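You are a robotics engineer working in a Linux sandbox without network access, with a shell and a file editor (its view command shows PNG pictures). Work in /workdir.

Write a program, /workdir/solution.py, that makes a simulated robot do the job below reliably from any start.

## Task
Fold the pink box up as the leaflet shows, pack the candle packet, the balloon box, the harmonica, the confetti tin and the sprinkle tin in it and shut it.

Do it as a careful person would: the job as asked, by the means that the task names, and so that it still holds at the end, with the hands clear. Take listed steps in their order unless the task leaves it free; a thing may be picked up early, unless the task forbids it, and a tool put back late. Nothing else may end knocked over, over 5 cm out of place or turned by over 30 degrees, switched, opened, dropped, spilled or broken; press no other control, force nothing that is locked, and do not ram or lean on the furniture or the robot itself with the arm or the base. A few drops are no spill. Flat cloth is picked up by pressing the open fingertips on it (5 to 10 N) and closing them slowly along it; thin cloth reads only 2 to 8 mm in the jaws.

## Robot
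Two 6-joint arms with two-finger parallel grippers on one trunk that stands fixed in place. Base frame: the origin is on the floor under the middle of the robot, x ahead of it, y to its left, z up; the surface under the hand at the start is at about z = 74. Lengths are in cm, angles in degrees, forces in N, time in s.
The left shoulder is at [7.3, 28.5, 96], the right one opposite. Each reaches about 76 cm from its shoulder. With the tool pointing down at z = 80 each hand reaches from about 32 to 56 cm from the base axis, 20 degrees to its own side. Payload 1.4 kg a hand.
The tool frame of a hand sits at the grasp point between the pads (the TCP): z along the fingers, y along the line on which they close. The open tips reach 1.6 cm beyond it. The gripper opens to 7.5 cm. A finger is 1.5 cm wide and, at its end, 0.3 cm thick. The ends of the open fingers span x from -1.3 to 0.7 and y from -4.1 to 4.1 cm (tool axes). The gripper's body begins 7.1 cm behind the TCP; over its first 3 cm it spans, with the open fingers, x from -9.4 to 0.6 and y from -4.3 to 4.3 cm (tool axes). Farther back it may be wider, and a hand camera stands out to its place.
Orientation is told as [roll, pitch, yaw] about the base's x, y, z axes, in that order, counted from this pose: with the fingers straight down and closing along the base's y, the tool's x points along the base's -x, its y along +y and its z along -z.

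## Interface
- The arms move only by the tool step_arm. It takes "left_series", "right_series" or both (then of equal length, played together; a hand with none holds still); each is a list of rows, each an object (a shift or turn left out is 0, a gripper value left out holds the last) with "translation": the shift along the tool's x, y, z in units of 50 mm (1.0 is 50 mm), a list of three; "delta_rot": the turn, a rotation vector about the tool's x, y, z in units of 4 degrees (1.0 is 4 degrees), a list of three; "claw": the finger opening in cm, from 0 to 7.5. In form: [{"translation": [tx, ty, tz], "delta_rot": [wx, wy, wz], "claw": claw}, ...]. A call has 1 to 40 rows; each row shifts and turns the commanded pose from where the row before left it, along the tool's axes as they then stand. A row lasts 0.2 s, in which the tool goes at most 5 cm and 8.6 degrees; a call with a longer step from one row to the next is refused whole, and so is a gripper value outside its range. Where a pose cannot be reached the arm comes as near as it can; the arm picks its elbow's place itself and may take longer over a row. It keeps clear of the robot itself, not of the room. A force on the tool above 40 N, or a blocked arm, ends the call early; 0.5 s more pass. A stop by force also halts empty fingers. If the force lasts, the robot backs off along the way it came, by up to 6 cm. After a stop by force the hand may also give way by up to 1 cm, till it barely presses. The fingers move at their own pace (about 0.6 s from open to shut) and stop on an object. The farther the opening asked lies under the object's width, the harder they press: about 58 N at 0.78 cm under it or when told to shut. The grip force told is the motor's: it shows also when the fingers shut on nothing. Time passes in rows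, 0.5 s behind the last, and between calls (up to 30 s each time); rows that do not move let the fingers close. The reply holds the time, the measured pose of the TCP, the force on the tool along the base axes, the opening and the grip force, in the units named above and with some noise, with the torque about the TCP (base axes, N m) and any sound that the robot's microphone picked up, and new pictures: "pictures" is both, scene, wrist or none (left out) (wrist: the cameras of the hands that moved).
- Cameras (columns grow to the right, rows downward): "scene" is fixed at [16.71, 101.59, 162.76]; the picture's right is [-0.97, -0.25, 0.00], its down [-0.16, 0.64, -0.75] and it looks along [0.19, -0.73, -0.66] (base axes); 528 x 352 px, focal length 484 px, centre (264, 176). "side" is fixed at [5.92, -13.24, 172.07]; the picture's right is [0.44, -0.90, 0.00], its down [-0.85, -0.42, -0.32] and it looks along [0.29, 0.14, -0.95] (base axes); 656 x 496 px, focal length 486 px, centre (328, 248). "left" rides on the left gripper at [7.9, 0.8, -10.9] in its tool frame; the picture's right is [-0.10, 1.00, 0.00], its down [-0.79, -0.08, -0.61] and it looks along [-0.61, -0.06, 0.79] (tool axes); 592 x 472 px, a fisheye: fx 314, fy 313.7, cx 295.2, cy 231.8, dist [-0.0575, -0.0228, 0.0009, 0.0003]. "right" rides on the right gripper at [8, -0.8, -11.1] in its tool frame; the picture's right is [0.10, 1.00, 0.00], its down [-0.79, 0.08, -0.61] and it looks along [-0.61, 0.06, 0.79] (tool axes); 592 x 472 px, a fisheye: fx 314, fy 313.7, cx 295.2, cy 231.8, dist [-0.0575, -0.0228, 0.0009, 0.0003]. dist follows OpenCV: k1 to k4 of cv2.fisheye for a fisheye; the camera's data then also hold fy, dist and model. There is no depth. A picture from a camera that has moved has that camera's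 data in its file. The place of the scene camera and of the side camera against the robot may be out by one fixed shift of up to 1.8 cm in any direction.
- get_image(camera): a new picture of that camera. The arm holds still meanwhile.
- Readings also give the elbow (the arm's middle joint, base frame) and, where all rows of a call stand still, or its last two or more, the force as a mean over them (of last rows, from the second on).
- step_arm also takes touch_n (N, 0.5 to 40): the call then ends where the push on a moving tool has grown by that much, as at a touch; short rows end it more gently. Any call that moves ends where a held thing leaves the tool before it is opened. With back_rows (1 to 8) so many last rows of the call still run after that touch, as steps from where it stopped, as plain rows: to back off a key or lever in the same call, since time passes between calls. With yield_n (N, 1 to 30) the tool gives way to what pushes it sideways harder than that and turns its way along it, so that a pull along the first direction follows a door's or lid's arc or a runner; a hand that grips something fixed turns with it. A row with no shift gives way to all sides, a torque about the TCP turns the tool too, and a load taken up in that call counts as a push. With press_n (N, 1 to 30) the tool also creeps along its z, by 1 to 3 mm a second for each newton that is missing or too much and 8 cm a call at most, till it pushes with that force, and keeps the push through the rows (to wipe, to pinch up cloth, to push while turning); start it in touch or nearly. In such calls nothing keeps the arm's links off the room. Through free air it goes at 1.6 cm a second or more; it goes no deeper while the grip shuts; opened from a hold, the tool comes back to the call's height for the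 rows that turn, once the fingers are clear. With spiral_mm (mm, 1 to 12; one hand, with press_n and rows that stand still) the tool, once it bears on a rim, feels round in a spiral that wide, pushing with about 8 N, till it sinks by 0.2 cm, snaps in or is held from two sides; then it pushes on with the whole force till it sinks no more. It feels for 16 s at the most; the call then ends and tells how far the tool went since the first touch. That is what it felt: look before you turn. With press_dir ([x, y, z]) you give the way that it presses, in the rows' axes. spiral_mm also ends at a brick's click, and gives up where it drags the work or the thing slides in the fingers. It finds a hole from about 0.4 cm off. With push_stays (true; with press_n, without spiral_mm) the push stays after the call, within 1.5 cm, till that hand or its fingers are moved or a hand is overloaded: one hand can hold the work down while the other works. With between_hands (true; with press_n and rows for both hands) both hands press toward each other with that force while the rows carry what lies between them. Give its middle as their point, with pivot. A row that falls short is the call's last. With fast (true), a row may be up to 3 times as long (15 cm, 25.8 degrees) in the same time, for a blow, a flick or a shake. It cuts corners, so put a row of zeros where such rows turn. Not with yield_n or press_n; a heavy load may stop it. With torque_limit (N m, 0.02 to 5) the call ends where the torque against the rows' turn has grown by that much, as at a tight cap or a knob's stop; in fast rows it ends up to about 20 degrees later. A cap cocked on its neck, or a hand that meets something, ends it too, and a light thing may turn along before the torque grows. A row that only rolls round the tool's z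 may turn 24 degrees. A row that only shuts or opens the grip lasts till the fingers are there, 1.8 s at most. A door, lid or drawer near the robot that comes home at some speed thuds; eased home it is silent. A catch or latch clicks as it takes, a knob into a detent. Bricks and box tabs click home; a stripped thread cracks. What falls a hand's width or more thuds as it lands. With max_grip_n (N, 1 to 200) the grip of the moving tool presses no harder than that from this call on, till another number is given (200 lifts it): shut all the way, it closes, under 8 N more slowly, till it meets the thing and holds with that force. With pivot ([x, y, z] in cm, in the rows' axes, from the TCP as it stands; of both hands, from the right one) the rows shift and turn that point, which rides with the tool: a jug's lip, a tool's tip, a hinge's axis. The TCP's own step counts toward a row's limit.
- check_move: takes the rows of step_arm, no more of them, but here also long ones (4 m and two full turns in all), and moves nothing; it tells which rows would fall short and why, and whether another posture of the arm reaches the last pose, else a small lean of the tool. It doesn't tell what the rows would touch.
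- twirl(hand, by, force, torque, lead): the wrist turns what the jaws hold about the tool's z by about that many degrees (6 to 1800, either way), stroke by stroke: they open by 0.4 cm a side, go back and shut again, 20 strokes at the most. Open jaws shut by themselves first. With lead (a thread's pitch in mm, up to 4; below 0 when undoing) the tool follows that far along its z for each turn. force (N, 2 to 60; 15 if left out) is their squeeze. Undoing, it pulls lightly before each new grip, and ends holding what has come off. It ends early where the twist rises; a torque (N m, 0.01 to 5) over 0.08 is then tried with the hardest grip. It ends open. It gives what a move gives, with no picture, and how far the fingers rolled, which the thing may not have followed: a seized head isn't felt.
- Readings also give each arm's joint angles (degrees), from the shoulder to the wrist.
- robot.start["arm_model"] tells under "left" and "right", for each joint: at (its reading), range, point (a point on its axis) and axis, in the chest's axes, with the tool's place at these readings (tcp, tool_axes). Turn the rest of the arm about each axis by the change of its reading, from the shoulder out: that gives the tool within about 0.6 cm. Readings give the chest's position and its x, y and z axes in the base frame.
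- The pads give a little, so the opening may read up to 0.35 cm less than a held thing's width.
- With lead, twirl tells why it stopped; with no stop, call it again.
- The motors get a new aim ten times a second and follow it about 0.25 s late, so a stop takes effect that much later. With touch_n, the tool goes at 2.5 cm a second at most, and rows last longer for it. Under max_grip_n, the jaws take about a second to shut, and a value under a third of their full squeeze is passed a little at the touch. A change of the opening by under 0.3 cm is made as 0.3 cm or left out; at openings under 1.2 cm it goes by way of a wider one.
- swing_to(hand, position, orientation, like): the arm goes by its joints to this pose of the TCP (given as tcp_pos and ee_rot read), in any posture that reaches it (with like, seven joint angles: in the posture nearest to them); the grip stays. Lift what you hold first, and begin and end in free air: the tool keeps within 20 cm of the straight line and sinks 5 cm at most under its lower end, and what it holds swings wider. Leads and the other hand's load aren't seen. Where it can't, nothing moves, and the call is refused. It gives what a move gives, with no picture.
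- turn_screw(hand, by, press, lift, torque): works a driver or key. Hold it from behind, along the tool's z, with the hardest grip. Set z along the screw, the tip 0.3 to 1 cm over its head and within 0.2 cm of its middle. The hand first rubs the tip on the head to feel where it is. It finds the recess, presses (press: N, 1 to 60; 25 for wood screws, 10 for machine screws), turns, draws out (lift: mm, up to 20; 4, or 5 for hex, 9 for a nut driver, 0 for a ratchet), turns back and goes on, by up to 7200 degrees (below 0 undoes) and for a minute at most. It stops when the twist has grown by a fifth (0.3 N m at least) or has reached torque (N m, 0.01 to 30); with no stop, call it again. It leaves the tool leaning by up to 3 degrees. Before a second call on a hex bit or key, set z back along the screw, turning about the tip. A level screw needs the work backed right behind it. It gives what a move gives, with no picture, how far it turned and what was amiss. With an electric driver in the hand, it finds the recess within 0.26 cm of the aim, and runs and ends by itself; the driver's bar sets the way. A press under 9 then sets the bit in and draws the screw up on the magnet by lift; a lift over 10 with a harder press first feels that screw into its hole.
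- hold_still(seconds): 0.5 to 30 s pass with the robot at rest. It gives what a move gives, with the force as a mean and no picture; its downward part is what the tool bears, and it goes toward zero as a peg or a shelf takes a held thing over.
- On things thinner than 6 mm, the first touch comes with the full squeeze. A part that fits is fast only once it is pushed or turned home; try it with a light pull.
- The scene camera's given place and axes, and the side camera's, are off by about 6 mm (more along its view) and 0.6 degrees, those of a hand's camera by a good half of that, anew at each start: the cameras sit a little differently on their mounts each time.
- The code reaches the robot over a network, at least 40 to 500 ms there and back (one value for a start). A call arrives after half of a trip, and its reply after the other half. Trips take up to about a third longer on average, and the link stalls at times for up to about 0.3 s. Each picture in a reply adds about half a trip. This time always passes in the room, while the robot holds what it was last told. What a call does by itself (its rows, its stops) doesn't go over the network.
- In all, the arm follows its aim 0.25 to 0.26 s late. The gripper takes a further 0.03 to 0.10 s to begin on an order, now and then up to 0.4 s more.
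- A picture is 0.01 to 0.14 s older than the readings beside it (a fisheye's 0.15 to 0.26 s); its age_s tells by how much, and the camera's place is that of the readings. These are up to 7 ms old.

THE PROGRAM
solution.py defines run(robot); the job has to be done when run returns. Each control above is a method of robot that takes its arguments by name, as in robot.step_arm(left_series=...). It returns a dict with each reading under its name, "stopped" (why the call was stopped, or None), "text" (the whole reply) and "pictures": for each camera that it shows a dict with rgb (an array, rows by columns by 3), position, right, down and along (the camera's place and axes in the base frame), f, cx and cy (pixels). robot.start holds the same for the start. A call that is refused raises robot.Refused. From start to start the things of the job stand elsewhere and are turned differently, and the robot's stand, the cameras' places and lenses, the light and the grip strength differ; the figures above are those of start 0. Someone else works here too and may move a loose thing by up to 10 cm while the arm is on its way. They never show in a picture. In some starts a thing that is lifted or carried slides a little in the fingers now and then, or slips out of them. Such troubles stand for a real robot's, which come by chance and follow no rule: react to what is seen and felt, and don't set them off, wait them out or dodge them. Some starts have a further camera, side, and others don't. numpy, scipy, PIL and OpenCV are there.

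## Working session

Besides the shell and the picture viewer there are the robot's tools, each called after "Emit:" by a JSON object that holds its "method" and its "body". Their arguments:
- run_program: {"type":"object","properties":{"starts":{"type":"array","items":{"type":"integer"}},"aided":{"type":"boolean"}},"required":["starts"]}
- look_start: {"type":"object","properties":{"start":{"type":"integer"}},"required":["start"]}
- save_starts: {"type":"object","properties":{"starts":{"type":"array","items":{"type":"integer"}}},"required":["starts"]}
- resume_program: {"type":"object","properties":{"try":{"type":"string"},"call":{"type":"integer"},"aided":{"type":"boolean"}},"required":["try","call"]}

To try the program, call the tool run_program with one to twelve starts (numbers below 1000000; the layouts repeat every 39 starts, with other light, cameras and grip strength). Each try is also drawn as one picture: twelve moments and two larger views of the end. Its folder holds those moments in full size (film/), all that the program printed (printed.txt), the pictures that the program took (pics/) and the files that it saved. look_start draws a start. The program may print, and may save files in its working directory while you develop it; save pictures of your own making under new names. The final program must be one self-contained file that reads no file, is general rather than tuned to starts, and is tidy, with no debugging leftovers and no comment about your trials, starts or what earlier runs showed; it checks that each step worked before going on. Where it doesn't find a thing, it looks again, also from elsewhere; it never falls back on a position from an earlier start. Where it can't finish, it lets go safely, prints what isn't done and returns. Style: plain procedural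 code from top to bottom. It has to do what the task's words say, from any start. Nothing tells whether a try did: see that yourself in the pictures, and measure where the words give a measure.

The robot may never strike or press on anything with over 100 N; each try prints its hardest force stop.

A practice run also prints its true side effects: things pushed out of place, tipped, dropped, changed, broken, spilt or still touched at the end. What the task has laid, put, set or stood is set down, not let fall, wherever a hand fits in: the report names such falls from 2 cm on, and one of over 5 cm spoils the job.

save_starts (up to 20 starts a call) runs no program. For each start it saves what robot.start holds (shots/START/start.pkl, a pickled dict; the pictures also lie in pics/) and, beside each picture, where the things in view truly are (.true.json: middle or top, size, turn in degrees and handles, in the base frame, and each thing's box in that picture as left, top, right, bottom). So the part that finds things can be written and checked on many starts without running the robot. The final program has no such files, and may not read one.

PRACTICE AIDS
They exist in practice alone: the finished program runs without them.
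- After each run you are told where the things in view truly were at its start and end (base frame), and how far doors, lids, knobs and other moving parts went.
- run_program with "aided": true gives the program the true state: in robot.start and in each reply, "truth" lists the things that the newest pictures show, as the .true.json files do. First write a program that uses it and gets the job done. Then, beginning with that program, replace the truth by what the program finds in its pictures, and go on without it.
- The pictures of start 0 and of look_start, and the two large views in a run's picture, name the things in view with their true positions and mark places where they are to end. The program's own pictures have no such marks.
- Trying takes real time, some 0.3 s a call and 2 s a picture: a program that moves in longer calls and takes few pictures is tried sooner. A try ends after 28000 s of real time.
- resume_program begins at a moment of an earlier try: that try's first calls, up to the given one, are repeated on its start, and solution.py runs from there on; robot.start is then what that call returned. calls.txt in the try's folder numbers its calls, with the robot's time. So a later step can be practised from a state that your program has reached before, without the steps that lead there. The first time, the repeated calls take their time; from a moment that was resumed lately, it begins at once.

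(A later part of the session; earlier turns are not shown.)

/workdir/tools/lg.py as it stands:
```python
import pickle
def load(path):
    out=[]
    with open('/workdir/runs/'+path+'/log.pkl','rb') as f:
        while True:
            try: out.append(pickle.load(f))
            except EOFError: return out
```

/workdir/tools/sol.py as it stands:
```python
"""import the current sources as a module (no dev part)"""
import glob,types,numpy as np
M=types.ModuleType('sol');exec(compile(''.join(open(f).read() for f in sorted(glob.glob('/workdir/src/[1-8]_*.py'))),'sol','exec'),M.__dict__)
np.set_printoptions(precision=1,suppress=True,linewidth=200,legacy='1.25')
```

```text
truly, at the start (base frame, cm): pink box middle [52.3, 17.3, 74.1], turned 11.0 degrees; candle packet middle [57.0, -16.2, 74.8], turned -124.0 degrees; pink box inside top [52.3, 17.5, 74.3], turned 11.0 degrees; balloon box middle [71.6, -2.9, 74.9], turned 73.0 degrees; harmonica middle [47.1, -5.0, 74.8], turned 138.0 degrees; confetti tin middle [60.4, -6.8, 74.8], turned 73.0 degrees; sprinkle tin middle [37.3, -6.2, 74.9], turned 1.0 degrees; pink box left side middle [40.9, 15.1, 74.1], turned to 0.0 degrees (shut 90.0, open 0.0); pink box left back ear middle [39.3, 23.5, 74.1], turned to 0.0 degrees (shut 90.0, open 0.0); pink box left front ear middle [42.6, 6.5, 74.1], turned to 0.0 degrees (shut 90.0, open 0.0); pink box left lid wing middle [38.7, 32.0, 74.1], turned to 0.0 degrees (shut 90.0, open 0.0); pink box back wall middle [50.7, 25.8, 74.1], turned to -0.0 degrees (shut 90.0, open 0.0); pink box front wall middle [53.9, 8.8, 74.1], turned to -0.0 degrees (shut 90.0, open 0.0); pink box lid middle [49.2, 33.7, 74.1], turned to -0.0 degrees (shut 90.0, open 0.0); pink box wall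 top middle [54.4, 6.6, 74.1], turned to -0.0 degrees (shut 90.0, open 0.0); pink box inner wall middle [54.8, 4.4, 74.1], turned to 0.0 degrees (shut 90.0, open 0.0)
truly, at the end (base frame, cm): pink box middle [52.3, 17.3, 74.1], turned 11.0 degrees; candle packet middle [57.0, -16.2, 74.8], turned -124.0 degrees; pink box inside top [52.3, 17.5, 74.3], turned 11.0 degrees; balloon box middle [74.1, -1.7, 74.9], turned 61.0 degrees; harmonica middle [44.3, -26.1, 74.8], turned -175.0 degrees; confetti tin middle [42.0, -15.9, 74.8], turned 94.0 degrees; sprinkle tin middle [44.2, -35.8, 74.9], turned -8.0 degrees; pink box left lid wing middle [38.7, 32.0, 74.1], turned to 0.0 degrees (shut 90.0, open 0.0); pink box left back ear middle [39.3, 23.5, 74.1], turned to 0.0 degrees (shut 90.0, open 0.0); pink box lid flap middle [47.7, 41.3, 74.1], turned to 0.0 degrees (shut 90.0, open 0.0); pink box lid middle [49.2, 33.7, 74.1], turned to -0.0 degrees (shut 90.0, open 0.0); pink box back wall middle [50.7, 25.8, 74.1], turned to -0.0 degrees (shut 90.0, open 0.0); pink box left side middle [40.9, 15.1, 74.1], turned to 0.0 degrees (shut 90.0, open 0.0); pink box right lid wing middle [59.6, 36.0, 74.1], turned to 0.0 degrees (shut 90.0, open 0.0); pink box right back ear middle [62.1, 27.9, 74.1], turned to 0.0 degrees (shut 90.0, open 0.0); pink box left front ear middle [42.6, 6.5, 74.1], turned to 0.0 degrees (shut 90.0, open 0.0)
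truly, parts that move: pink box left side turns from 90 (shut) to 0 (open) degrees: 0 at the start, 0 to 0 on the way, 0 at the end; pink box left back ear turns from 90 (shut) to 0 (open) degrees: 0 at the start, 0 to 0 on the way, 0 at the end; pink box left front ear turns from 90 (shut) to 0 (open) degrees: 0 at the start, 0 to 0 on the way, 0 at the end; pink box left lid wing turns from 90 (shut) to 0 (open) degrees: 0 at the start, 0 to 0 on the way, 0 at the end; pink box back wall turns from 90 (shut) to 0 (open) degrees: -0 at the start, -0 to -0 on the way, -0 at the end; pink box front wall turns from 90 (shut) to 0 (open) degrees: -0 at the start, -0 to -0 on the way, -0 at the end; pink box lid turns from 90 (shut) to 0 (open) degrees: -0 at the start, -0 to -0 on the way, -0 at the end; pink box wall top turns from 90 (shut) to 0 (open) degrees: -0 at the start, -0 to -0 on the way, -0 at the end
FAILED in clear_way 116 clearing the table

start 51: the program ran to its end; ended at 1373 s after 544 calls; force stops 0; side effects: none; picture: runs/129_start51/film.png
truly, at the start (base frame, cm): pink box middle [40.7, 16.5, 74.1], turned 10.0 degrees; candle packet middle [48.8, -3.5, 74.8], turned -147.0 degrees; pink box inside top [40.6, 16.6, 74.3], turned 10.0 degrees; balloon box middle [30.1, -20.9, 74.9], turned -58.0 degrees; harmonica middle [38.2, -6.5, 74.8], turned -154.0 degrees; confetti tin middle [28.8, -6.8, 74.8], turned -13.0 degrees; sprinkle tin middle [42.8, -15.7, 74.9], turned 46.0 degrees; pink box left front ear middle [30.8, 5.8, 74.1], turned to 0.0 degrees (shut 90.0, open 0.0); pink box left side middle [29.2, 14.4, 74.1], turned to 0.0 degrees (shut 90.0, open 0.0); pink box front wall middle [42.2, 8.0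, 74.1], turned to -0.0 degrees (shut 90.0, open 0.0); pink box wall top middle [42.6, 5.7, 74.1], turned to -0.0 degrees (shut 90.0, open 0.0); pink box inner wall middle [43.0, 3.5, 74.1], turned to 0.0 degrees (shut 90.0, open 0.0); pink box left back ear middle [27.7, 22.8, 74.1], turned to 0.0 degrees (shut 90.0, open 0.0); pink box back wall middle [39.1, 25.0, 74.1], turned to -0.0 degrees (shut 90.0, open 0.0); pink box right front ear middle [53.6, 10.0, 74.1], turned to 0.0 degrees (shut 90.0, open 0.0); pink box right side middle [52.1, 18.6, 74.1], turned to 0.0 degrees (shut 90.0, open 0.0)
truly, at the end (base frame, cm): pink box middle [40.6, 2.9, 74.1], turned 11.0 degrees; candle packet middle [45.2, 1.7, 75.1], turned -77.0 degrees; pink box inside top [40.6, 3.1, 74.3], turned 11.0 degrees; balloon box middle [34.6, 4.6, 75.2], turned -169.0 degrees; harmonica middle [37.4, -0.5, 75.1], turned -168.0 degrees; confetti tin middle [44.5, 7.1, 75.1], turned 12.0 degrees; sprinkle tin middle [38.6, 6.0, 75.2], turned 70.0 degrees; pink box back wall middle [39.2, 9.5, 76.1], turned to 87.0 degrees (shut 90.0, open 0.0); pink box left back ear middle [32.0, 7.6, 76.1], turned to 89.3 degrees (shut 90.0, open 0.0); pink box left front ear middle [34.8, -4.7, 76.1], turned to 89.5 degrees (shut 90.0, open 0.0); pink box lid middle [40.4, 3.6, 77.7], turned to 96.1 degrees (shut 90.0, open 0.0); pink box wall top middle [41.9, -3.3, 78.1], turned to 90.2 degrees (shut 90.0, open 0.0); pink box front wall middle [41.9, -3.6, 76.1], turned to 89.2 degrees (shut 90.0, open 0.0); pink box left lid wing middle [31.4, 1.6, 76.3], turned to 88.1 degrees (shut 90.0, open 0.0); pink box inner wall middle [41.8, -2.9, 76.1], turned to 88.8 degrees (shut 90.0, open 0.0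); pink box left side middle [31.1, 1.0, 76.1], turned to 89.7 degrees (shut 90.0, open 0.0)
truly, parts that move: pink box left front ear turns from 90 (shut) to 0 (open) degrees: 0 at the start, 0 to 105.3 on the way, 89.5 at the end; pink box left side turns from 90 (shut) to 0 (open) degrees: 0 at the start, 0 to 90 on the way, 89.7 at the end; pink box front wall turns from 90 (shut) to 0 (open) degrees: -0 at the start, -0 to 90.9 on the way, 89.2 at the end; pink box wall top turns from 90 (shut) to 0 (open) degrees: -0 at the start, -0 to 92.4 on the way, 90.2 at the end; pink box inner wall turns from 90 (shut) to 0 (open) degrees: 0 at the start, -3.3 to 109.2 on the way, 88.8 at the end; pink box left back ear turns from 90 (shut) to 0 (open) degrees: 0 at the start, 0 to 172 on the way, 89.3 at the end; pink box back wall turns from 90 (shut) to 0 (open) degrees: -0 at the start, -0.1 to 90.7 on the way, 87 at the end; pink box right front ear turns from 90 (shut) to 0 (open) degrees: 0 at the start, 0 to 114.7 on the way, 89.5 at the end
end 544 {'sL': 91, 'sR': 90, 'feL': 90, 'feR': 90, 'top': 90, 'fr': 89, 'in': 89, 'flap': 84, 'wR': 89, 'wL': 91, 'beR': 94, 'beL': 94, 'back': 85, 'lid': 93}

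start 53: the program ran to its end; ended at 1372 s after 529 calls; force stops 0; side effects: none; picture: runs/129_start53/film.png
truly, at the start (base frame, cm): pink box middle [49.1, 17.9, 74.1], turned -3.0 degrees; candle packet middle [49.8, -25.7, 74.8], turned 123.0 degrees; pink box inside top [49.1, 18.1, 74.3], turned -3.0 degrees; balloon box middle [34.6, -26.3, 74.9], turned 124.0 degrees; harmonica middle [25.7, -12.2, 74.8], turned -43.0 degrees; confetti tin middle [52.1, -9.8, 74.8], turned 63.0 degrees; sprinkle tin middle [37.0, -10.5, 74.9], turned 174.0 degrees; pink box left front ear middle [37.1, 9.8, 74.1], turned to 0.0 degrees (shut 90.0, open 0.0); pink box left side middle [37.5, 18.5, 74.1], turned to 0.0 degrees (shut 90.0, open 0.0); pink box wall top middle [48.6, 7.0, 74.1], turned to -0.0 degrees (shut 90.0, open 0.0); pink box inner wall middle [48.5, 4.8, 74.1], turned to 0.0 degrees (shut 90.0, open 0.0); pink box front wall middle [48.7, 9.3, 74.1], turned to -0.0 degrees (shut 90.0, open 0.0); pink box left back ear middle [38.0, 27.0, 74.1], turned to 0.0 degrees (shut 90.0, open 0.0); pink box back wall middle [49.6, 26.5, 74.1], turned to -0.0 degrees (shut 90.0, open 0.0); pink box left lid wing middle [39.3, 35.4, 74.1], turned to 0.0 degrees (shut 90.0, open 0.0); pink box right front ear middle [60.3, 8.6, 74.1], turned to 0.0 degrees (shut 90.0, open 0.0)
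truly, at the end (base frame, cm): pink box middle [40.7, 2.3, 74.1], turned 12.0 degrees; candle packet middle [45.2, 1.2, 75.1], turned 101.0 degrees; pink box inside top [40.7, 2.5, 74.3], turned 12.0 degrees; balloon box middle [35.2, 3.1, 75.2], turned 102.0 degrees; harmonica middle [37.1, -1.1, 75.1], turned -168.0 degrees; confetti tin middle [44.5, 6.6, 75.1], turned 167.0 degrees; sprinkle tin middle [39.8, 5.6, 75.2], turned -176.0 degrees; pink box back wall middle [39.3, 9.0, 76.1], turned to 87.0 degrees (shut 90.0, open 0.0); pink box left back ear middle [32.2, 7.1, 76.1], turned to 89.4 degrees (shut 90.0, open 0.0); pink box right back ear middle [46.7, 10.0, 76.1], turned to 89.3 degrees (shut 90.0, open 0.0); pink box left front ear middle [34.9, -5.3, 76.1], turned to 89.5 degrees (shut 90.0, open 0.0); pink box wall top middle [42.0, -3.9, 78.0], turned to 91.0 degrees (shut 90.0, open 0.0); pink box lid middle [40.6, 3.0, 77.7], turned to 96.1 degrees (shut 90.0, open 0.0); pink box front wall middle [42.0, -4.2, 76.1], turned to 89.2 degrees (shut 90.0, open 0.0); pink box inner wall middle [41.9, -3.5, 76.1], turned to 88.0 degrees (shut 90.0, open 0.0); pink box lid flap middle [41.8, -3.1, 75.9], turned to 83.3 degrees (shut 90.0, open 0.0)
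truly, parts that move: pink box left front ear turns from 90 (shut) to 0 (open) degrees: 0 at the start, 0 to 114.9 on the way, 89.5 at the end; pink box left side turns from 90 (shut) to 0 (open) degrees: 0 at the start, 0 to 90.1 on the way, 89.7 at the end; pink box wall top turns from 90 (shut) to 0 (open) degrees: -0 at the start, -0 to 96.8 on the way, 91 at the end; pink box inner wall turns from 90 (shut) to 0 (open) degrees: 0 at the start, -3.5 to 107.3 on the way, 88 at the end; pink box front wall turns from 90 (shut) to 0 (open) degrees: -0 at the start, -0 to 97.3 on the way, 89.2 at the end; pink box left back ear turns from 90 (shut) to 0 (open) degrees: 0 at the start, 0 to 172 on the way, 89.4 at the end; pink box back wall turns from 90 (shut) to 0 (open) degrees: -0 at the start, -0.2 to 90.7 on the way, 87 at the end; pink box left lid wing turns from 90 (shut) to 0 (open) degrees: 0 at the start, 0 to 92.1 on the way, 89 at the end
end 529 {'sL': 90, 'sR': 90, 'feL': 90, 'feR': 90, 'top': 90, 'fr': 89, 'in': 89, 'flap': 84, 'wR': 91, 'wL': 86, 'beR': 93, 'beL': 92, 'back': 84, 'lid': 93}

start 88: the program ran to its end; ended at 1681 s after 610 calls; force stops 0; side effects: none; picture: runs/129_start88/film.png
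truly, at the start (base frame, cm): pink box middle [41.7, 27.8, 74.1], turned -35.0 degrees; candle packet middle [32.7, -8.4, 74.8], turned -154.0 degrees; pink box inside top [41.8, 27.9, 74.3], turned -35.0 degrees; balloon box middle [57.7, 7.6, 74.9], turned -94.0 degrees; harmonica middle [48.6, 1.2, 74.8], turned 98.0 degrees; confetti tin middle [54.7, -9.2, 74.8], turned 98.0 degrees; sprinkle tin middle [29.2, 3.2, 74.9], turned -69.0 degrees; pink box left side middle [32.2, 34.5, 74.1], turned to 0.0 degrees (shut 90.0, open 0.0); pink box front wall middle [36.7, 20.7, 74.1], turned to -0.0 degrees (shut 90.0, open 0.0); pink box left front ear middle [27.2, 27.3, 74.1], turned to 0.0 degrees (shut 90.0, open 0.0); pink box back wall middle [46.7, 34.8, 74.1], turned to -0.0 degrees (shut 90.0, open 0.0); pink box wall top middle [35.4, 18.8, 74.1], turned to -0.0 degrees (shut 90.0, open 0.0); pink box left back ear middle [37.2, 41.4, 74.1], turned to 0.0 degrees (shut 90.0, open 0.0); pink box inner wall middle [34.1, 17.0, 74.1], turned to 0.0 degrees (shut 90.0, open 0.0); pink box right side middle [51.2, 21.0, 74.1], turned to 0.0 degrees (shut 90.0, open 0.0); pink box right front ear middle [46.1, 13.9, 74.1], turned to 0.0 degrees (shut 90.0, open 0.0)
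truly, at the end (base frame, cm): pink box middle [41.3, 2.7, 74.1], turned 11.0 degrees; candle packet middle [45.8, 1.5, 75.1], turned -78.0 degrees; pink box inside top [41.2, 2.9, 74.3], turned 11.0 degrees; balloon box middle [35.9, 3.5, 75.2], turned -79.0 degrees; harmonica middle [38.1, -0.5, 75.1], turned 11.0 degrees; confetti tin middle [45.5, 6.7, 75.1], turned -155.0 degrees; sprinkle tin middle [40.9, 5.9, 75.2], turned -117.0 degrees; pink box back wall middle [40.0, 9.3, 76.1], turned to 87.0 degrees (shut 90.0, open 0.0); pink box left back ear middle [32.8, 7.6, 76.1], turned to 89.4 degrees (shut 90.0, open 0.0); pink box right back ear middle [47.4, 10.3, 76.1], turned to 89.3 degrees (shut 90.0, open 0.0); pink box left front ear middle [35.3, -4.9, 76.1], turned to 89.5 degrees (shut 90.0, open 0.0); pink box lid middle [41.2, 3.4, 77.7], turned to 96.1 degrees (shut 90.0, open 0.0); pink box wall top middle [42.4, -3.6, 78.1], turned to 89.5 degrees (shut 90.0, open 0.0); pink box front wall middle [42.5, -3.9, 76.1], turned to 89.2 degrees (shut 90.0, open 0.0); pink box left lid wing middle [32.1, 1.5, 76.3], turned to 88.3 degrees (shut 90.0, open 0.0); pink box inner wall middle [42.4, -3.2, 76.1], turned to 89.5 degrees (shut 90.0, open 0.0)
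truly, parts that move: pink box left side turns from 90 (shut) to 0 (open) degrees: 0 at the start, 0 to 90 on the way, 89.7 at the end; pink box front wall turns from 90 (shut) to 0 (open) degrees: -0 at the start, -0 to 90.8 on the way, 89.2 at the end; pink box left front ear turns from 90 (shut) to 0 (open) degrees: 0 at the start, 0 to 116.3 on the way, 89.5 at the end; pink box back wall turns from 90 (shut) to 0 (open) degrees: -0 at the start, -0.3 to 90.7 on the way, 87 at the end; pink box wall top turns from 90 (shut) to 0 (open) degrees: -0 at the start, -0 to 89.7 on the way, 89.5 at the end; pink box left back ear turns from 90 (shut) to 0 (open) degrees: 0 at the start, 0 to 172 on the way, 89.4 at the end; pink box inner wall turns from 90 (shut) to 0 (open) degrees: 0 at the start, -2.6 to 110.4 on the way, 89.5 at the end; pink box right side turns from 90 (shut) to 0 (open) degrees: 0 at the start, 0 to 91.6 on the way, 90.8 at the end
end 610 {'sL': 91, 'sR': 90, 'feL': 90, 'feR': 90, 'top': 90, 'fr': 89, 'in': 89, 'flap': 84, 'wR': 91, 'wL': 88, 'beR': 94, 'beL': 93, 'back': 84, 'lid': 93}

start 101: the program ran to its end; ended at 1462 s after 624 calls; force stops 3, the hardest at 40 N; side effects: none; picture: runs/129_start101/film.png
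truly, at the start (base frame, cm): pink box middle [33.2, 10.0, 74.1], turned -7.0 degrees; candle packet middle [20.9, -24.7, 74.8], turned 101.0 degrees; pink box inside top [33.2, 10.2, 74.3], turned -7.0 degrees; balloon box middle [46.6, -20.2, 74.9], turned -77.0 degrees; harmonica middle [38.8, -23.8, 74.8], turned -105.0 degrees; confetti tin middle [36.5, -13.9, 74.8], turned -20.0 degrees; sprinkle tin middle [28.9, -16.5, 74.9], turned -125.0 degrees; pink box front wall middle [32.2, 1.5, 74.1], turned to -0.0 degrees (shut 90.0, open 0.0); pink box wall top middle [31.9, -0.8, 74.1], turned to -0.0 degrees (shut 90.0, open 0.0); pink box inner wall middle [31.6, -3.0, 74.1], turned to 0.0 degrees (shut 90.0, open 0.0); pink box back wall middle [34.3, 18.6, 74.1], turned to -0.0 degrees (shut 90.0, open 0.0); pink box left side middle [21.7, 11.4, 74.1], turned to 0.0 degrees (shut 90.0, open 0.0); pink box right side middle [44.7, 8.6, 74.1], turned to 0.0 degrees (shut 90.0, open 0.0); pink box left front ear middle [20.6, 2.7, 74.1], turned to 0.0 degrees (shut 90.0, open 0.0); pink box right front ear middle [43.7, -0.1, 74.1], turned to 0.0 degrees (shut 90.0, open 0.0); pink box left back ear middle [22.7, 19.9, 74.1], turned to 0.0 degrees (shut 90.0, open 0.0)
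truly, at the end (base frame, cm): pink box middle [40.6, 2.3, 74.1], turned 10.0 degrees; candle packet middle [44.9, 1.0, 75.1], turned 100.0 degrees; pink box inside top [40.6, 2.5, 74.3], turned 10.0 degrees; balloon box middle [35.0, 3.1, 75.2], turned -80.0 degrees; harmonica middle [36.7, -1.2, 75.1], turned -170.0 degrees; confetti tin middle [44.6, 6.3, 75.1], turned 65.0 degrees; sprinkle tin middle [40.1, 5.5, 75.2], turned -176.0 degrees; pink box back wall middle [39.4, 9.0, 76.1], turned to 87.0 degrees (shut 90.0, open 0.0); pink box left back ear middle [32.2, 7.2, 76.1], turned to 89.4 degrees (shut 90.0, open 0.0); pink box right back ear middle [46.8, 9.9, 76.1], turned to 89.3 degrees (shut 90.0, open 0.0); pink box wall top middle [41.8, -3.9, 78.1], turned to 90.2 degrees (shut 90.0, open 0.0); pink box front wall middle [41.8, -4.2, 76.1], turned to 89.2 degrees (shut 90.0, open 0.0); pink box lid middle [40.5, 3.0, 77.7], turned to 96.0 degrees (shut 90.0, open 0.0); pink box inner wall middle [41.7, -3.5, 76.1], turned to 88.8 degrees (shut 90.0, open 0.0); pink box lid flap middle [41.6, -3.1, 75.9], turned to 83.3 degrees (shut 90.0, open 0.0); pink box left lid wing middle [31.4, 1.2, 76.3], turned to 88.5 degrees (shut 90.0, open 0.0)
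truly, parts that move: pink box front wall turns from 90 (shut) to 0 (open) degrees: -0 at the start, -0 to 91 on the way, 89.2 at the end; pink box wall top turns from 90 (shut) to 0 (open) degrees: -0 at the start, -0 to 90.3 on the way, 90.2 at the end; pink box inner wall turns from 90 (shut) to 0 (open) degrees: 0 at the start, -3.9 to 109.4 on the way, 88.8 at the end; pink box back wall turns from 90 (shut) to 0 (open) degrees: -0 at the start, -0.2 to 90.7 on the way, 87 at the end; pink box left side turns from 90 (shut) to 0 (open) degrees: 0 at the start, 0 to 92 on the way, 89.7 at the end; pink box right side turns from 90 (shut) to 0 (open) degrees: 0 at the start, 0 to 90.3 on the way, 89.7 at the end; pink box left front ear turns from 90 (shut) to 0 (open) degrees: 0 at the start, 0 to 136.4 on the way, 89.5 at the end; pink box right front ear turns from 90 (shut) to 0 (open) degrees: 0 at the start, 0 to 105.7 on the way, 89.5 at the end
end 624 {'sR': 89, 'sL': 90, 'feL': 90, 'feR': 90, 'top': 90, 'fr': 89, 'in': 89, 'flap': 84, 'wR': 92, 'wL': 86, 'beR': 92, 'beL': 92, 'back': 85, 'lid': 92}

start 105: the program ran to its end; ended at 1233 s after 434 calls; force stops 2, the hardest at 40 N; side effects: none; picture: runs/129_start105/film.png
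truly, at the start (base frame, cm): pink box middle [52.2, 7.9, 74.1], turned -31.0 degrees; candle packet middle [40.2, -17.9, 74.8], turned -82.0 degrees; pink box inside top [52.3, 8.1, 74.3], turned -31.0 degrees; balloon box middle [54.1, -18.9, 74.9], turned -130.0 degrees; harmonica middle [35.4, -6.2, 74.8], turned -176.0 degrees; confetti tin middle [35.1, -25.1, 74.8], turned -19.0 degrees; sprinkle tin middle [42.3, -30.7, 74.9], turned 160.0 degrees; pink box left front ear middle [37.8, 6.3, 74.1], turned to 0.0 degrees (shut 90.0, open 0.0); pink box left side middle [42.2, 13.8, 74.1], turned to 0.0 degrees (shut 90.0, open 0.0); pink box inner wall middle [45.5, -3.4, 74.1], turned to 0.0 degrees (shut 90.0, open 0.0); pink box wall top middle [46.7, -1.5, 74.1], turned to -0.0 degrees (shut 90.0, open 0.0); pink box front wall middle [47.8, 0.5, 74.1], turned to -0.0 degrees (shut 90.0, open 0.0); pink box left back ear middle [46.6, 21.2, 74.1], turned to 0.0 degrees (shut 90.0, open 0.0); pink box back wall middle [56.6, 15.3, 74.1], turned to -0.0 degrees (shut 90.0, open 0.0); pink box left lid wing middle [51.8, 28.0, 74.1], turned to 0.0 degrees (shut 90.0, open 0.0); pink box right front ear middle [57.7, -5.5, 74.1], turned to 0.0 degrees (shut 90.0, open 0.0)
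truly, at the end (base frame, cm): pink box middle [41.0, 15.4, 74.2], turned 3.0 degrees; candle packet middle [40.2, -17.9, 74.8], turned -82.0 degrees; pink box inside top [41.0, 15.5, 74.3], turned 3.0 degrees; balloon box middle [54.1, -18.9, 74.9], turned -130.0 degrees; harmonica middle [52.2, -27.9, 74.8], turned -177.0 degrees; confetti tin middle [35.1, -25.1, 74.8], turned -19.0 degrees; sprinkle tin middle [42.3, -30.7, 74.9], turned 160.0 degrees; pink box left lid wing middle [29.6, 31.8, 74.2], turned to 0.2 degrees (shut 90.0, open 0.0); pink box lid flap middle [39.8, 39.7, 74.2], turned to 0.0 degrees (shut 90.0, open 0.0); pink box lid middle [40.2, 32.1, 74.2], turned to 0.0 degrees (shut 90.0, open 0.0); pink box left back ear middle [29.8, 23.4, 75.7], turned to 0.0 degrees (shut 90.0, open 0.0); pink box back wall middle [40.6, 24.0, 74.2], turned to -0.0 degrees (shut 90.0, open 0.0); pink box right lid wing middle [50.8, 32.8, 74.2], turned to 0.2 degrees (shut 90.0, open 0.0); pink box left side middle [30.2, 14.9, 75.8], turned to 54.6 degrees (shut 90.0, open 0.0); pink box right back ear middle [51.3, 24.4, 75.7], turned to 0.3 degrees (shut 90.0, open 0.0); pink box right side middle [51.8, 15.9, 75.8], turned to 55.4 degrees (shut 90.0, open 0.0)
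truly, parts that move: pink box left front ear turns from 90 (shut) to 0 (open) degrees: 0 at the start, 0 to 105.6 on the way, 63.1 at the end; pink box left side turns from 90 (shut) to 0 (open) degrees: 0 at the start, 0 to 89.1 on the way, 54.6 at the end; pink box inner wall turns from 90 (shut) to 0 (open) degrees: 0 at the start, -3.8 to 4.1 on the way, 1.4 at the end; pink box wall top turns from 90 (shut) to 0 (open) degrees: -0 at the start, -0 to 55.2 on the way, 45.9 at the end; pink box front wall turns from 90 (shut) to 0 (open) degrees: -0 at the start, -0.3 to 91.1 on the way, 51 at the end; pink box left back ear turns from 90 (shut) to 0 (open) degrees: 0 at the start, 0 to 0 on the way, 0 at the end; pink box back wall turns from 90 (shut) to 0 (open) degrees: -0 at the start, -0.1 to 3.3 on the way, -0 at the end; pink box left lid wing turns from 90 (shut) to 0 (open) degrees: 0 at the start, 0 to 0.2 on the way, 0.2 at the end
FAILED in close_front 430 locking the front wall
```

```bash
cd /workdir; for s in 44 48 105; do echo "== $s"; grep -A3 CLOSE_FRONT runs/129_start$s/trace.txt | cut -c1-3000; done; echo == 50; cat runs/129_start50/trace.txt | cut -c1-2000
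```

```text
== 44
CLOSE_FRONT 165: carry(sideL) [170 sL=57 @41,14/1] c c c c c c c c c anchor [192 @42,14/1] crease_front [195 @41,14/1] swing(right) >76 hold_front [206 @42,14/1] stand_near_side [215 @41,14/1] stand_far_side [222 sL=69 @42,14/1] [229 sR=77] roll_hood swing(left) >183 >183 squeeze_front catch_tabs [LOST 32 18 ] { locking the front wall: the box does not look as it should } recover [272 top=42(54) in=52(0) sL=65(56) @41,15/-0] anchor [LOST 118 223 ] { locking the front wall: the box does not look as it should } recover [285 top=44(54) in=54(0)] anchor [LOST 124 212 ] { locking the front wall: the box does not look as it should } recover [298 top=44(54) in=54(0) @41,15/0] anchor [LOST 127 203 ] { locking the front wall: the box does not look as it should } recover 
FAILED locking the front wall ['close_front', 'insist'] recover 
== 48
CLOSE_FRONT 183: carry(sideL) [188 sL=60 @41,14/1] c c c c c c c c c anchor crease_front [213 @40,14/1 e0.7] swing(right) >72 hold_front [223 @41,14/1] stand_near_side stand_far_side [239 sL=86] [243 sR=76] roll_hood swing(left) >208 >208 squeeze_front catch_tabs [LOST 29 8 ] { locking the front wall: the box does not look as it should } recover [286 top=42(14) in=52(73) @41,15/2] anchor [288 top=41(14) in=52(73) @40,15/1 e0.8 q174/128] hold_front [291 top=33(14) in=54(73) @41,15/2] stand_near_side [300 top=48(11) @40,15/2] stand_far_side [307 top=48(11) sL=73] [311 top=48(12) sR=71] roll_hood swing(left) >224 >224 squeeze_front <STOP 331 stopped in row 5 (right hand): the held thing left the tool; the comma> catch_tabs [341 top=72(58) in=106(121) @41,14/3 again] press_home [357 top=42(24) in=52(69) @40,15/4] { locking the front wall: the tabs have not caught } recover [364 top=43(24) in=53(69) @40,15/3] anchor [366 top=40(24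) in=53(69) @40,15/4] hold_front [369 top=38(24) in=55(69) @40,15/3 e0.6] stand_near_side [378 fr=48(88) top=50(11) in=20(63) feL=61(100) feR=61(102) @39,15/4 q125/69] { locking the front wall: the front wall has slipped off the finger } recover [388 top=47(14) in=17(63) @40,16/3] carry(sideL) [390 top=48(14) in=17(63) @39,16/4 q119/99] [393 top=52(15) in=22(63) sL=62 @40,14/0] anchor [395 top=54(15) in=24(63) @40,14/1] hold_front [398 top=52(15) in=24(63) @40,14/0] stand_near_side [407 fr=48(88) top=50(11) in=20(60) feL=61(100) feR=61(103) @40,14/1] { locking the front wall: the front wall has slipped off the finger } recover 
FAILED locking the front wall ['close_front', 'insist'] recover 
== 105
CLOSE_FRONT 247: carry(sideL) [252 sL=55 @41,14/2] c c c c c c c c c anchor [274 @41,15/2] crease_front [277 @41,14/2] swing(right) >77 hold_front [289 @41,15/2] stand_near_side stand_far_side [304 sL=77] { locking the front wall: row 12 (row 12: the arm would meet the other arm; short by 0.3 cm  } recover [320 @41,16/2] carry(sideL) [325 sL=55 @41,15/1] anchor [327 @41,15/2] hold_front [330 @41,15/1] stand_near_side stand_far_side [346 sL=78] { locking the front wall: row 12 (row 12: the arm would meet the other arm; short by 0.7 cm  } recover [362 @41,16/2] anchor hold_front [367 @41,16/1] stand_near_side stand_far_side [382 sL=78 @41,16/2] { locking the front wall: row 12 (row 12: the arm would meet the other arm; short by 0.5 cm  } recover carry(sideL) [400 sL=55 @41,15/2] anchor [402 @41,15/3] hold_front [405 @41,14/2] stand_near_side [414 @41,15/2] stand_far_side [420 sL=78 @41,14/2] { locking the front wall: row 12 (row 12: the arm would meet the other arm; short by 0.5 cm  } recover 
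FAILED locking the front wall ['close_front', 'insist'] recover 
== 50

PREPARE 0: c c c c c c c c c c c c scan_table 
CLEAR_WAY 45: move_thing(balloon box) (bal0.1) { clearing the table: the balloon box is not between the fingers } recover move_thing(balloon box) () scan_table (con0.6 can0.4 har0.7 bal1.2 spr0.3) { clearing the table: there is no way to take the balloon box } recover move_thing(confetti tin) (con0.1 can0.0 bal0.4) (con0.3 har1.3 spr0.4) move_thing(harmonica) (con0.1 can0.2 har0.3 spr0.1) (con0.5 har0.5) move_thing(sprinkle tin) (con0.1 har0.6 spr0.1) (can1.7 har0.9 spr0.5) move_thing(balloon box) { clearing the table: there is no way to take the balloon box } recover move_thing(balloon box) { clearing the table: there is no way to take the balloon box } recover move_thing(balloon box) { clearing the table: there is no way to take the balloon box } recover move_thing(balloon box) { clearing the table: there is no way to take the balloon box } recover 
FAILED clearing the table ['clear_way', 'insist'] recover 
```

```bash
cd /workdir; for s in 42 43 45 46 51 53 88 101; do echo "== $s"; grep CLOSE_FRONT runs/129_start$s/trace.txt | cut -c1-1200; done
```

```text
== 42
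CLOSE_FRONT 204: carry(sideL) [209 sL=55 @41,14/2] c c c c c c c c c anchor [231 @41,15/2] crease_front [234 @41,14/2] swing(right) >71 hold_front [243 @41,15/2] stand_near_side [252 @41,14/2] stand_far_side [259 sL=76] [265 sR=76] roll_hood swing(left) >223 >223 squeeze_front <STOP 286 stopped in row 9 (right hand): the held thing left the tool; the comma> catch_tabs [292 again] <click, click> press_home 
== 43
CLOSE_FRONT 186: carry(sideL) [191 sL=54 @41,15/1] c c c c c c c c c anchor crease_front swing(right) >75 hold_front stand_near_side [236 @40,15/1] stand_far_side [243 sL=77 @41,15/1] [250 sR=76] roll_hood swing(left) >218 >218 squeeze_front <STOP 269 stopped in row 7 (right hand): the held thing left the tool; the comma> catch_tabs [275 @41,14/1 again] press_home [288 @40,15/2] <click, click> 
== 45
CLOSE_FRONT 177: carry(sideL) [179 @42,28/1] [182 sL=57 @41,15/2] c c c c c c c c c anchor crease_front swing(right) >72 hold_front stand_near_side stand_far_side [233 sL=77] [240 sR=80] roll_hood swing(left) >220 >220 squeeze_front <STOP 260 stopped in row 9 (right hand): the held thing left the tool; the comma> catch_tabs [264 @41,15/3] <click, click> press_home [280 @41,15/2] 
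== 46
CLOSE_FRONT 175: carry(sideL) [180 sL=55 @41,14/2] c c c c c c c c c anchor crease_front swing(right) >76 hold_front stand_near_side stand_far_side [234 sL=74] [241 sR=81] roll_hood swing(left) >189 >189 squeeze_front catch_tabs [LOST 30 24 ] { locking the front wall: the box does not look as it should } recover anchor [286 @41,15/2] hold_front stand_near_side stand_far_side [304 sL=77] [308 sR=77] roll_hood swing(left) >222 >222 squeeze_front catch_tabs [336 again] press_home [351 @41,15/3] <click, click> 
== 51
CLOSE_FRONT 179: carry(sideL) [184 sL=55 @41,14/1] c c c c c c c c c anchor crease_front swing(right) >77 hold_front stand_near_side stand_far_side [236 sL=77] [242 sR=81] roll_hood swing(left) >218 >218 squeeze_front <STOP 259 stopped in row 5 (right hand): the held thing left the tool; the comma> catch_tabs [269 @42,14/2 e0.6 again] press_home [285 @41,14/2] <click, click> 
== 53
CLOSE_FRONT 158: carry(sideL) [163 sL=57 @41,14/1] c c c c c c c c c anchor crease_front [188 e0.7] swing(right) >76 hold_front [198 @42,14/1] stand_near_side [207 @41,14/2] stand_far_side [213 sL=77 @42,14/1] [220 sR=82] roll_hood swing(left) >219 >219 squeeze_front <STOP 237 stopped in row 5 (right hand): the held thing left the tool; the comma> catch_tabs [245 @41,14/3 again] <click, click> press_home 
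== 88
CLOSE_FRONT 230: carry(sideL) [235 sL=54 @41,14/2] c c c c c c c c c anchor crease_front swing(right) >72 hold_front stand_near_side stand_far_side [286 sL=77] [290 sR=80] roll_hood swing(left) >229 >229 squeeze_front <STOP 306 stopped in row 5 (right hand): the held thing left the tool; the comma> catch_tabs [316 @42,14/3 again] press_home [330 @41,14/2] <click, click> 
== 101
CLOSE_FRONT 175: carry(sideL) [180 sL=57 @41,15/1] c c c c c c c c c anchor crease_front swing(right) >75 hold_front stand_near_side stand_far_side [232 sL=70] [239 sR=77] roll_hood swing(left) >191 >191 squeeze_front catch_tabs [LOST 32 17 ] { locking the front wall: the box does not look as it should } recover [283 in=20(4) feL=61(79) @40,14/2 e1.3 q277/162] anchor [285 feL=61(79) @41,15/1] hold_front [288 feL=62(79)] stand_near_side [297 @40,15/2] stand_far_side [301 sL=77 @41,15/1] [306 sR=76] roll_hood swing(left) >218 >218 squeeze_front catch_tabs [326 @41,16/2] <click, click> press_home [342 @40,15/2] 
```

```bash
cd /workdir; export OMP_NUM_THREADS=1 OPENBLAS_NUM_THREADS=1; cat tools/w.py; python tools/w.py 129_start44 228 262 fr,top,in,sL,sR,feL,feR left
```

```text
"""w.py RUN FROM TO names [hand]: true angles per call, box pose, fingertip in the box frame"""
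import sys,glob,pickle;sys.path.insert(0,'/workdir/tools')
from lg import load
from sol import *
N={'sL':'left side','sR':'right side','feL':'left front ear','feR':'right front ear','beL':'left back ear','beR':'right back ear','fr':'front wall','top':'wall top','in':'inner wall','back':'back wall','lid':'lid','flap':'lid flap','wL':'left lid wing','wR':'right lid wing'}
run,a,b,names=sys.argv[1],int(sys.argv[2]),int(sys.argv[3]),sys.argv[4].split(',');hands=sys.argv[5].split(',') if sys.argv[5:] else []
L=load(run);g=np.eye(4);off={h:np.zeros(6) for h in M.HANDS};B=None
cks=[pickle.load(open(f,'rb')) for f in glob.glob(f'/workdir/runs/{run}/*.ck')]
if cks:
    ck=min(cks,key=lambda c:abs(c[2]-a));g=ck[1].get('gauge',g);off={h:ck[0][h]["offset"] for h in M.HANDS}
    for h in M.HANDS: M.arm[h]["base"]=ck[0][h].get("base",np.zeros(3))
for e in L:
    if e[0]!='call' or not a<=e[1]<=b or e[2]=='get_image':continue
    r=e[4];t={x['name'].replace('pink box ',''):x for x in r.get('truth') or []};p=t.get('pink box')
    if p:B=g@M.frame(M.rz(p['yaw']),[*p['centre'][:2],74])
    o=[str(e[1])]+[f"{n}={t[N[n]]['now']:.0f}" for n in names if N[n] in t]+(['@%.1f,%.1f/%.0f'%(*p['centre'][:2],p['yaw'])+(' t%d'%p['tilt'] if p['tilt']>1 else '')] if p else [])
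    for h in hands:
        if h+'_series' in e[3] and B is not None:
            T=M.inv(B)@M.pose_of(h,np.delete(np.array(r[h+'_joint angles']),2)+off[h])
            o.append(h[0]+'%.1f,%.1f,%.1f'%tuple(M.put(T,[0,0,1.6]))+' F%d,%d,%d'%tuple(-np.round(B[:3,:3].T@r[h+'_contact_force']))+' w%.1f'%r[h+'_grip_width'])
    print(*o,(r['stopped'] or '')[22:60],r.get('heard') or '')
228 fr=88 top=50 in=1 sL=66 sR=76 feL=102 feR=96 @41.5,14.2/1 l9.5,2.5,8.2 F-1,0,1 w7.5  
230 fr=88 top=50 in=1 sL=66 sR=76 feL=102 feR=95 @41.5,14.2/1 l5.8,-5.0,7.7 F-2,-1,0 w0.0  
231 fr=88 top=50 in=1 sL=66 sR=76 feL=102 feR=95 @41.5,14.2/1 l5.6,-5.0,7.7 F0,0,0 w0.0  
232 fr=88 top=50 in=1 sL=66 sR=76 feL=102 feR=95 @41.5,14.2/1 l5.7,-5.0,8.1 F0,0,1 w0.0  
233 fr=88 top=50 in=1 sL=66 sR=76 feL=102 feR=95 @41.5,14.2/1 l5.7,-5.0,8.5 F0,1,1 w0.0  
234 fr=88 top=50 in=2 sL=66 sR=76 feL=103 feR=95 @41.5,14.2/1 l6.1,-4.6,6.9 F3,0,-2 w0.0  
235 fr=88 top=51 in=9 sL=66 sR=77 feL=106 feR=97 @41.5,14.2/1 l6.1,-4.2,6.3 F2,0,-4 w0.0  
236 fr=89 top=53 in=13 sL=68 sR=78 feL=111 feR=99 @41.5,14.2/1 l6.1,-3.7,5.7 F2,1,-6 w0.0  
237 fr=89 top=56 in=13 sL=68 sR=79 feL=113 feR=99 @41.5,14.2/1 l6.0,-3.9,5.4 F1,-1,-7 w0.0  
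238 fr=90 top=58 in=12 sL=70 sR=80 feL=116 feR=101 @41.5,14.2/1 l6.0,-3.9,5.2 F0,0,-8 w0.0  
239 fr=91 top=61 in=10 sL=71 sR=81 feL=119 feR=102 @41.5,14.2/1 l6.0,-3.9,5.0 F0,-1,-11 w0.0  
240 fr=91 top=64 in=9 sL=72 sR=82 feL=121 feR=103 @41.5,14.2/1 l5.9,-3.9,4.8 F0,0,-10 w0.0  
241 fr=92 top=65 in=9 sL=73 sR=82 feL=124 feR=104 @41.5,14.2/1 l6.0,-3.9,4.7 F0,-1,-11 w0.0  
242 fr=92 top=67 in=9 sL=74 sR=83 feL=125 feR=104 @41.5,14.2/1 l5.9,-4.0,4.6 F0,-2,-11 w0.0  
243 fr=92 top=68 in=9 sL=75 sR=83 feL=126 feR=104 @41.5,14.2/1 l5.9,-4.1,4.5 F0,-2,-14 w0.0  
244 fr=92 top=70 in=9 sL=76 sR=84 feL=128 feR=104 @41.5,14.2/1 l5.9,-4.1,4.4 F1,-2,-14 w0.0  
245 fr=91 top=72 in=9 sL=77 sR=84 feL=129 feR=104 @41.5,14.2/1 l5.9,-4.2,4.3 F-1,-3,-16 w0.0  
246 fr=91 top=73 in=9 sL=78 sR=85 feL=130 feR=103 @41.5,14.2/1 l5.8,-4.2,4.2 F0,-4,-15 w0.0  
247 fr=91 top=74 in=8 sL=79 sR=85 feL=132 feR=103 @41.5,14.2/1 l5.8,-4.3,4.1 F-1,-4,-16 w0.0  
248 fr=91 top=76 in=8 sL=80 sR=85 feL=132 feR=103 @41.5,14.2/1 l5.9,-4.4,4.2 F0,-3,-16 w0.0  
249 fr=90 top=77 in=8 sL=80 sR=86 feL=132 feR=102 @41.5,14.2/1 l5.8,-4.6,4.1 F0,-2,-16 w0.0  
250 fr=89 top=78 in=7 sL=80 sR=86 feL=132 feR=101 @41.5,14.2/1 l5.8,-4.7,4.1 F0,-3,-16 w0.0  
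251 fr=89 top=79 in=7 sL=81 sR=86 feL=132 feR=100 @41.5,14.1/1 l5.8,-4.6,4.1 F0,-3,-15 w0.0  
252 fr=88 top=80 in=7 sL=81 sR=86 feL=132 feR=100 @41.5,14.1/1 l5.9,-4.7,4.1 F-1,-3,-15 w0.0  
253 fr=88 top=81 in=7 sL=82 sR=86 feL=132 feR=100 @41.5,14.1/1 l6.0,-4.6,4.3 F-2,0,-8 w0.0  
254 fr=88 top=81 in=7 sL=82 sR=86 feL=132 feR=100 @41.5,14.1/1  
255 fr=85 top=82 in=8 sL=80 sR=86 feL=128 feR=95 @41.6,14.4/0  
256 fr=84 top=81 in=10 sL=80 sR=86 feL=128 feR=94 @41.6,14.4/0 l6.0,-4.1,7.1 F0,0,0 w0.0  
257 fr=80 top=81 in=11 sL=78 sR=85 feL=122 feR=88 @41.6,13.6/0 t2  
258 fr=80 top=81 in=11 sL=78 sR=85 feL=122 feR=88 @41.6,13.6/0 t2  
259 fr=80 top=81 in=11 sL=78 sR=85 feL=122 feR=88 @41.6,13.6/0 t2 l5.9,-5.6,5.2 F1,0,-2 w0.0  
261 fr=80 top=81 in=11 sL=79 sR=85 feL=122 feR=88 @41.4,13.8/0 l6.0,-6.2,10.6 F0,0,1 w7.5  
```

```bash
cd /workdir; export OMP_NUM_THREADS=1 OPENBLAS_NUM_THREADS=1; for a in "42 264 284" "43 249 268" "46 240 262" "101 238 262" "48 242 268"; do set -- $a; echo == $1; python tools/w.py 129_start$1 $2 $3 fr,top,in,sL,sR,feL,feR left | sed 's/ @[0-9.,/-]*//; s/ w0.0//' | awk 'NR<=2 || NR%2==1'; done
```

```text
== 42
264 fr=88 top=47 in=3 sL=75 sR=76 feL=96 feR=96 l9.3,2.8,8.7 F0,0,1 w7.5  
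266 fr=88 top=47 in=3 sL=75 sR=76 feL=96 feR=96 l5.6,-5.1,8.3 F0,-1,-1  
267 fr=88 top=47 in=3 sL=75 sR=76 feL=96 feR=96 l5.6,-5.1,8.2 F0,0,-2  
269 fr=88 top=47 in=3 sL=75 sR=76 feL=96 feR=96 l5.7,-5.1,8.3 F0,0,0  
271 fr=89 top=47 in=10 sL=76 sR=76 feL=98 feR=97 l5.8,-4.2,6.6 F-1,0,-3  
273 fr=90 top=49 in=20 sL=77 sR=77 feL=100 feR=99 l5.8,-3.6,5.6 F2,1,-6  
275 fr=90 top=54 in=22 sL=78 sR=79 feL=102 feR=99 l5.6,-3.7,5.1 F0,0,-9  
277 fr=89 top=57 in=33 sL=81 sR=81 feL=102 feR=99 l5.6,-3.7,4.5 F0,-1,-9  
279 fr=89 top=60 in=37 sL=83 sR=82 feL=102 feR=98 l5.6,-3.7,4.1 F1,-3,-12  
281 fr=88 top=90 in=50 sL=89 sR=89 feL=91 feR=91 l5.4,-4.3,2.0 F1,-2,-11  
283 fr=88 top=91 in=44 sL=89 sR=89 feL=89 feR=89  
== 43
249 fr=88 top=48 in=2 sL=76 sR=76 feL=95 feR=95 l9.6,2.8,8.2 F-1,0,1 w7.5  
251 fr=88 top=48 in=2 sL=76 sR=76 feL=95 feR=95 l5.8,-4.8,7.6 F-2,-1,0  
252 fr=88 top=48 in=2 sL=76 sR=76 feL=95 feR=95 l5.6,-4.8,8.0 F1,0,0  
254 fr=88 top=48 in=3 sL=76 sR=76 feL=95 feR=95 l6.4,-4.4,7.1 F2,1,-2  
256 fr=89 top=48 in=22 sL=77 sR=77 feL=97 feR=97 l6.4,-3.5,5.6 F2,0,-7  
258 fr=88 top=54 in=21 sL=78 sR=78 feL=97 feR=97 l6.3,-3.7,5.2 F0,0,-7  
260 fr=88 top=56 in=37 sL=81 sR=81 feL=97 feR=97 l6.2,-3.7,4.3 F2,0,-10  
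262 fr=88 top=59 in=42 sL=82 sR=82 feL=96 feR=96 l6.2,-3.7,3.9 F1,-3,-12  
264 fr=88 top=67 in=71 sL=85 sR=85 feL=90 feR=90 l6.2,-4.3,2.5 F0,-1,-8  
266 fr=87 top=74 in=65 sL=87 sR=87 feL=89 feR=89  
268 fr=87 top=75 in=66 sL=87 sR=87 feL=89 feR=89 l5.8,-3.8,6.6 F0,0,0  
== 46
240 fr=87 top=49 in=3 sL=72 sR=80 feL=98 feR=92 l9.4,2.5,8.2 F0,0,0 w7.5  
242 fr=87 top=49 in=3 sL=72 sR=79 feL=98 feR=92 l5.8,-5.2,7.9 F1,0,0  
243 fr=87 top=49 in=3 sL=72 sR=79 feL=98 feR=93 l5.3,-5.0,8.0 F2,1,1  
245 fr=87 top=49 in=3 sL=72 sR=79 feL=98 feR=93 l6.4,-4.9,8.3 F2,1,0  
247 fr=87 top=52 in=8 sL=72 sR=77 feL=101 feR=94 l6.1,-4.3,6.2 F1,1,-4  
249 fr=88 top=56 in=14 sL=74 sR=79 feL=105 feR=96 l5.9,-4.1,5.4 F3,-1,-8  
251 fr=88 top=61 in=12 sL=75 sR=80 feL=108 feR=97 l5.9,-4.0,5.0 F-1,0,-9  
253 fr=88 top=65 in=11 sL=76 sR=81 feL=110 feR=98 l5.9,-4.0,4.8 F0,-2,-11  
255 fr=90 top=68 in=11 sL=79 sR=83 feL=116 feR=101 l5.9,-4.1,4.5 F0,-1,-11  
257 fr=90 top=71 in=11 sL=80 sR=84 feL=117 feR=100 l5.8,-4.2,4.3 F1,-2,-14  
259 fr=89 top=75 in=11 sL=82 sR=85 feL=118 feR=100 l5.8,-4.2,4.1 F-1,-3,-14  
261 fr=87 top=78 in=11 sL=84 sR=86 feL=117 feR=97 l5.8,-4.5,4.0 F0,-4,-16  
== 101
238 fr=88 top=49 in=2 sL=67 sR=76 feL=102 feR=95 l9.4,2.5,8.1 F0,0,2 w7.5  
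240 fr=88 top=49 in=2 sL=67 sR=76 feL=102 feR=95 l5.8,-4.9,7.9 F0,0,-1  
241 fr=88 top=49 in=2 sL=67 sR=76 feL=102 feR=95 l5.6,-4.9,8.2 F2,0,1  
243 fr=88 top=49 in=2 sL=67 sR=76 feL=102 feR=95 l5.7,-4.9,8.2 F0,0,0  
245 fr=88 top=50 in=10 sL=67 sR=77 feL=105 feR=96 l6.2,-4.0,6.4 F0,0,-5  
247 fr=89 top=55 in=15 sL=69 sR=78 feL=111 feR=98 l6.1,-3.7,5.6 F3,-1,-8  
249 fr=88 top=61 in=14 sL=71 sR=80 feL=115 feR=98 l6.1,-3.6,5.2 F-1,-2,-10  
251 fr=89 top=64 in=13 sL=73 sR=82 feL=118 feR=99 l6.1,-3.5,4.9 F0,-2,-11  
253 fr=89 top=68 in=14 sL=76 sR=83 feL=124 feR=100 l6.1,-3.4,4.6 F1,-3,-13  
255 fr=90 top=72 in=14 sL=79 sR=84 feL=128 feR=100 l6.0,-3.4,4.3 F1,-5,-17  
257 fr=88 top=84 in=14 sL=91 sR=88 feL=135 feR=98 l6.0,-3.7,3.7 F1,-9,-16  
259 fr=87 top=85 in=14 sL=92 sR=88 feL=135 feR=97 l6.0,-3.8,3.7 F0,-8,-16  
261 fr=87 top=86 in=13 sL=92 sR=88 feL=134 feR=96 l6.0,-3.8,3.7 F2,-7,-17  
== 48
242 fr=89 top=48 in=2 sL=84 sR=76 feL=91 feR=97 l9.3,2.3,8.7 F-1,-1,0 w7.5  
244 fr=89 top=48 in=2 sL=83 sR=76 feL=92 feR=97 l5.9,-5.3,8.5 F1,0,-1  
245 fr=89 top=48 in=2 sL=82 sR=76 feL=92 feR=97 l5.3,-5.2,7.8 F-2,-2,2  
247 fr=89 top=48 in=2 sL=82 sR=76 feL=93 feR=97 l6.1,-4.9,8.6 F-2,1,0  
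249 fr=89 top=49 in=7 sL=82 sR=76 feL=94 feR=98 l5.7,-4.3,6.4 F1,0,-3  
251 fr=90 top=63 in=8 sL=82 sR=80 feL=99 feR=103 l5.6,-3.8,5.1 F2,0,-5  
253 fr=90 top=68 in=9 sL=83 sR=82 feL=100 feR=105 l5.6,-3.9,4.8 F1,0,-8  
255 fr=90 top=72 in=12 sL=84 sR=83 feL=100 feR=106 l5.6,-4.0,4.4 F1,-2,-9  
257 fr=89 top=84 in=12 sL=88 sR=89 feL=99 feR=106 l5.6,-4.0,3.8 F-1,-3,-10  
259 fr=88 top=88 in=12 sL=89 sR=90 feL=98 feR=105 l5.5,-4.4,3.7 F-1,-6,-10  
261 fr=88 top=93 in=12 sL=91 sR=92 feL=96 feR=103 l5.5,-4.5,3.5 F-1,-8,-12  
263 fr=88 top=94 in=13 sL=91 sR=92 feL=95 feR=100 l5.4,-4.7,3.4 F0,-10,-13  
265 fr=87 top=96 in=15 sL=91 sR=92 feL=94 feR=97 l5.5,-4.7,3.3 F1,-10,-11  
267 fr=87 top=96 in=19 sL=91 sR=92 feL=93 feR=95 l5.6,-4.7,3.4 F0,-6,-5  
```

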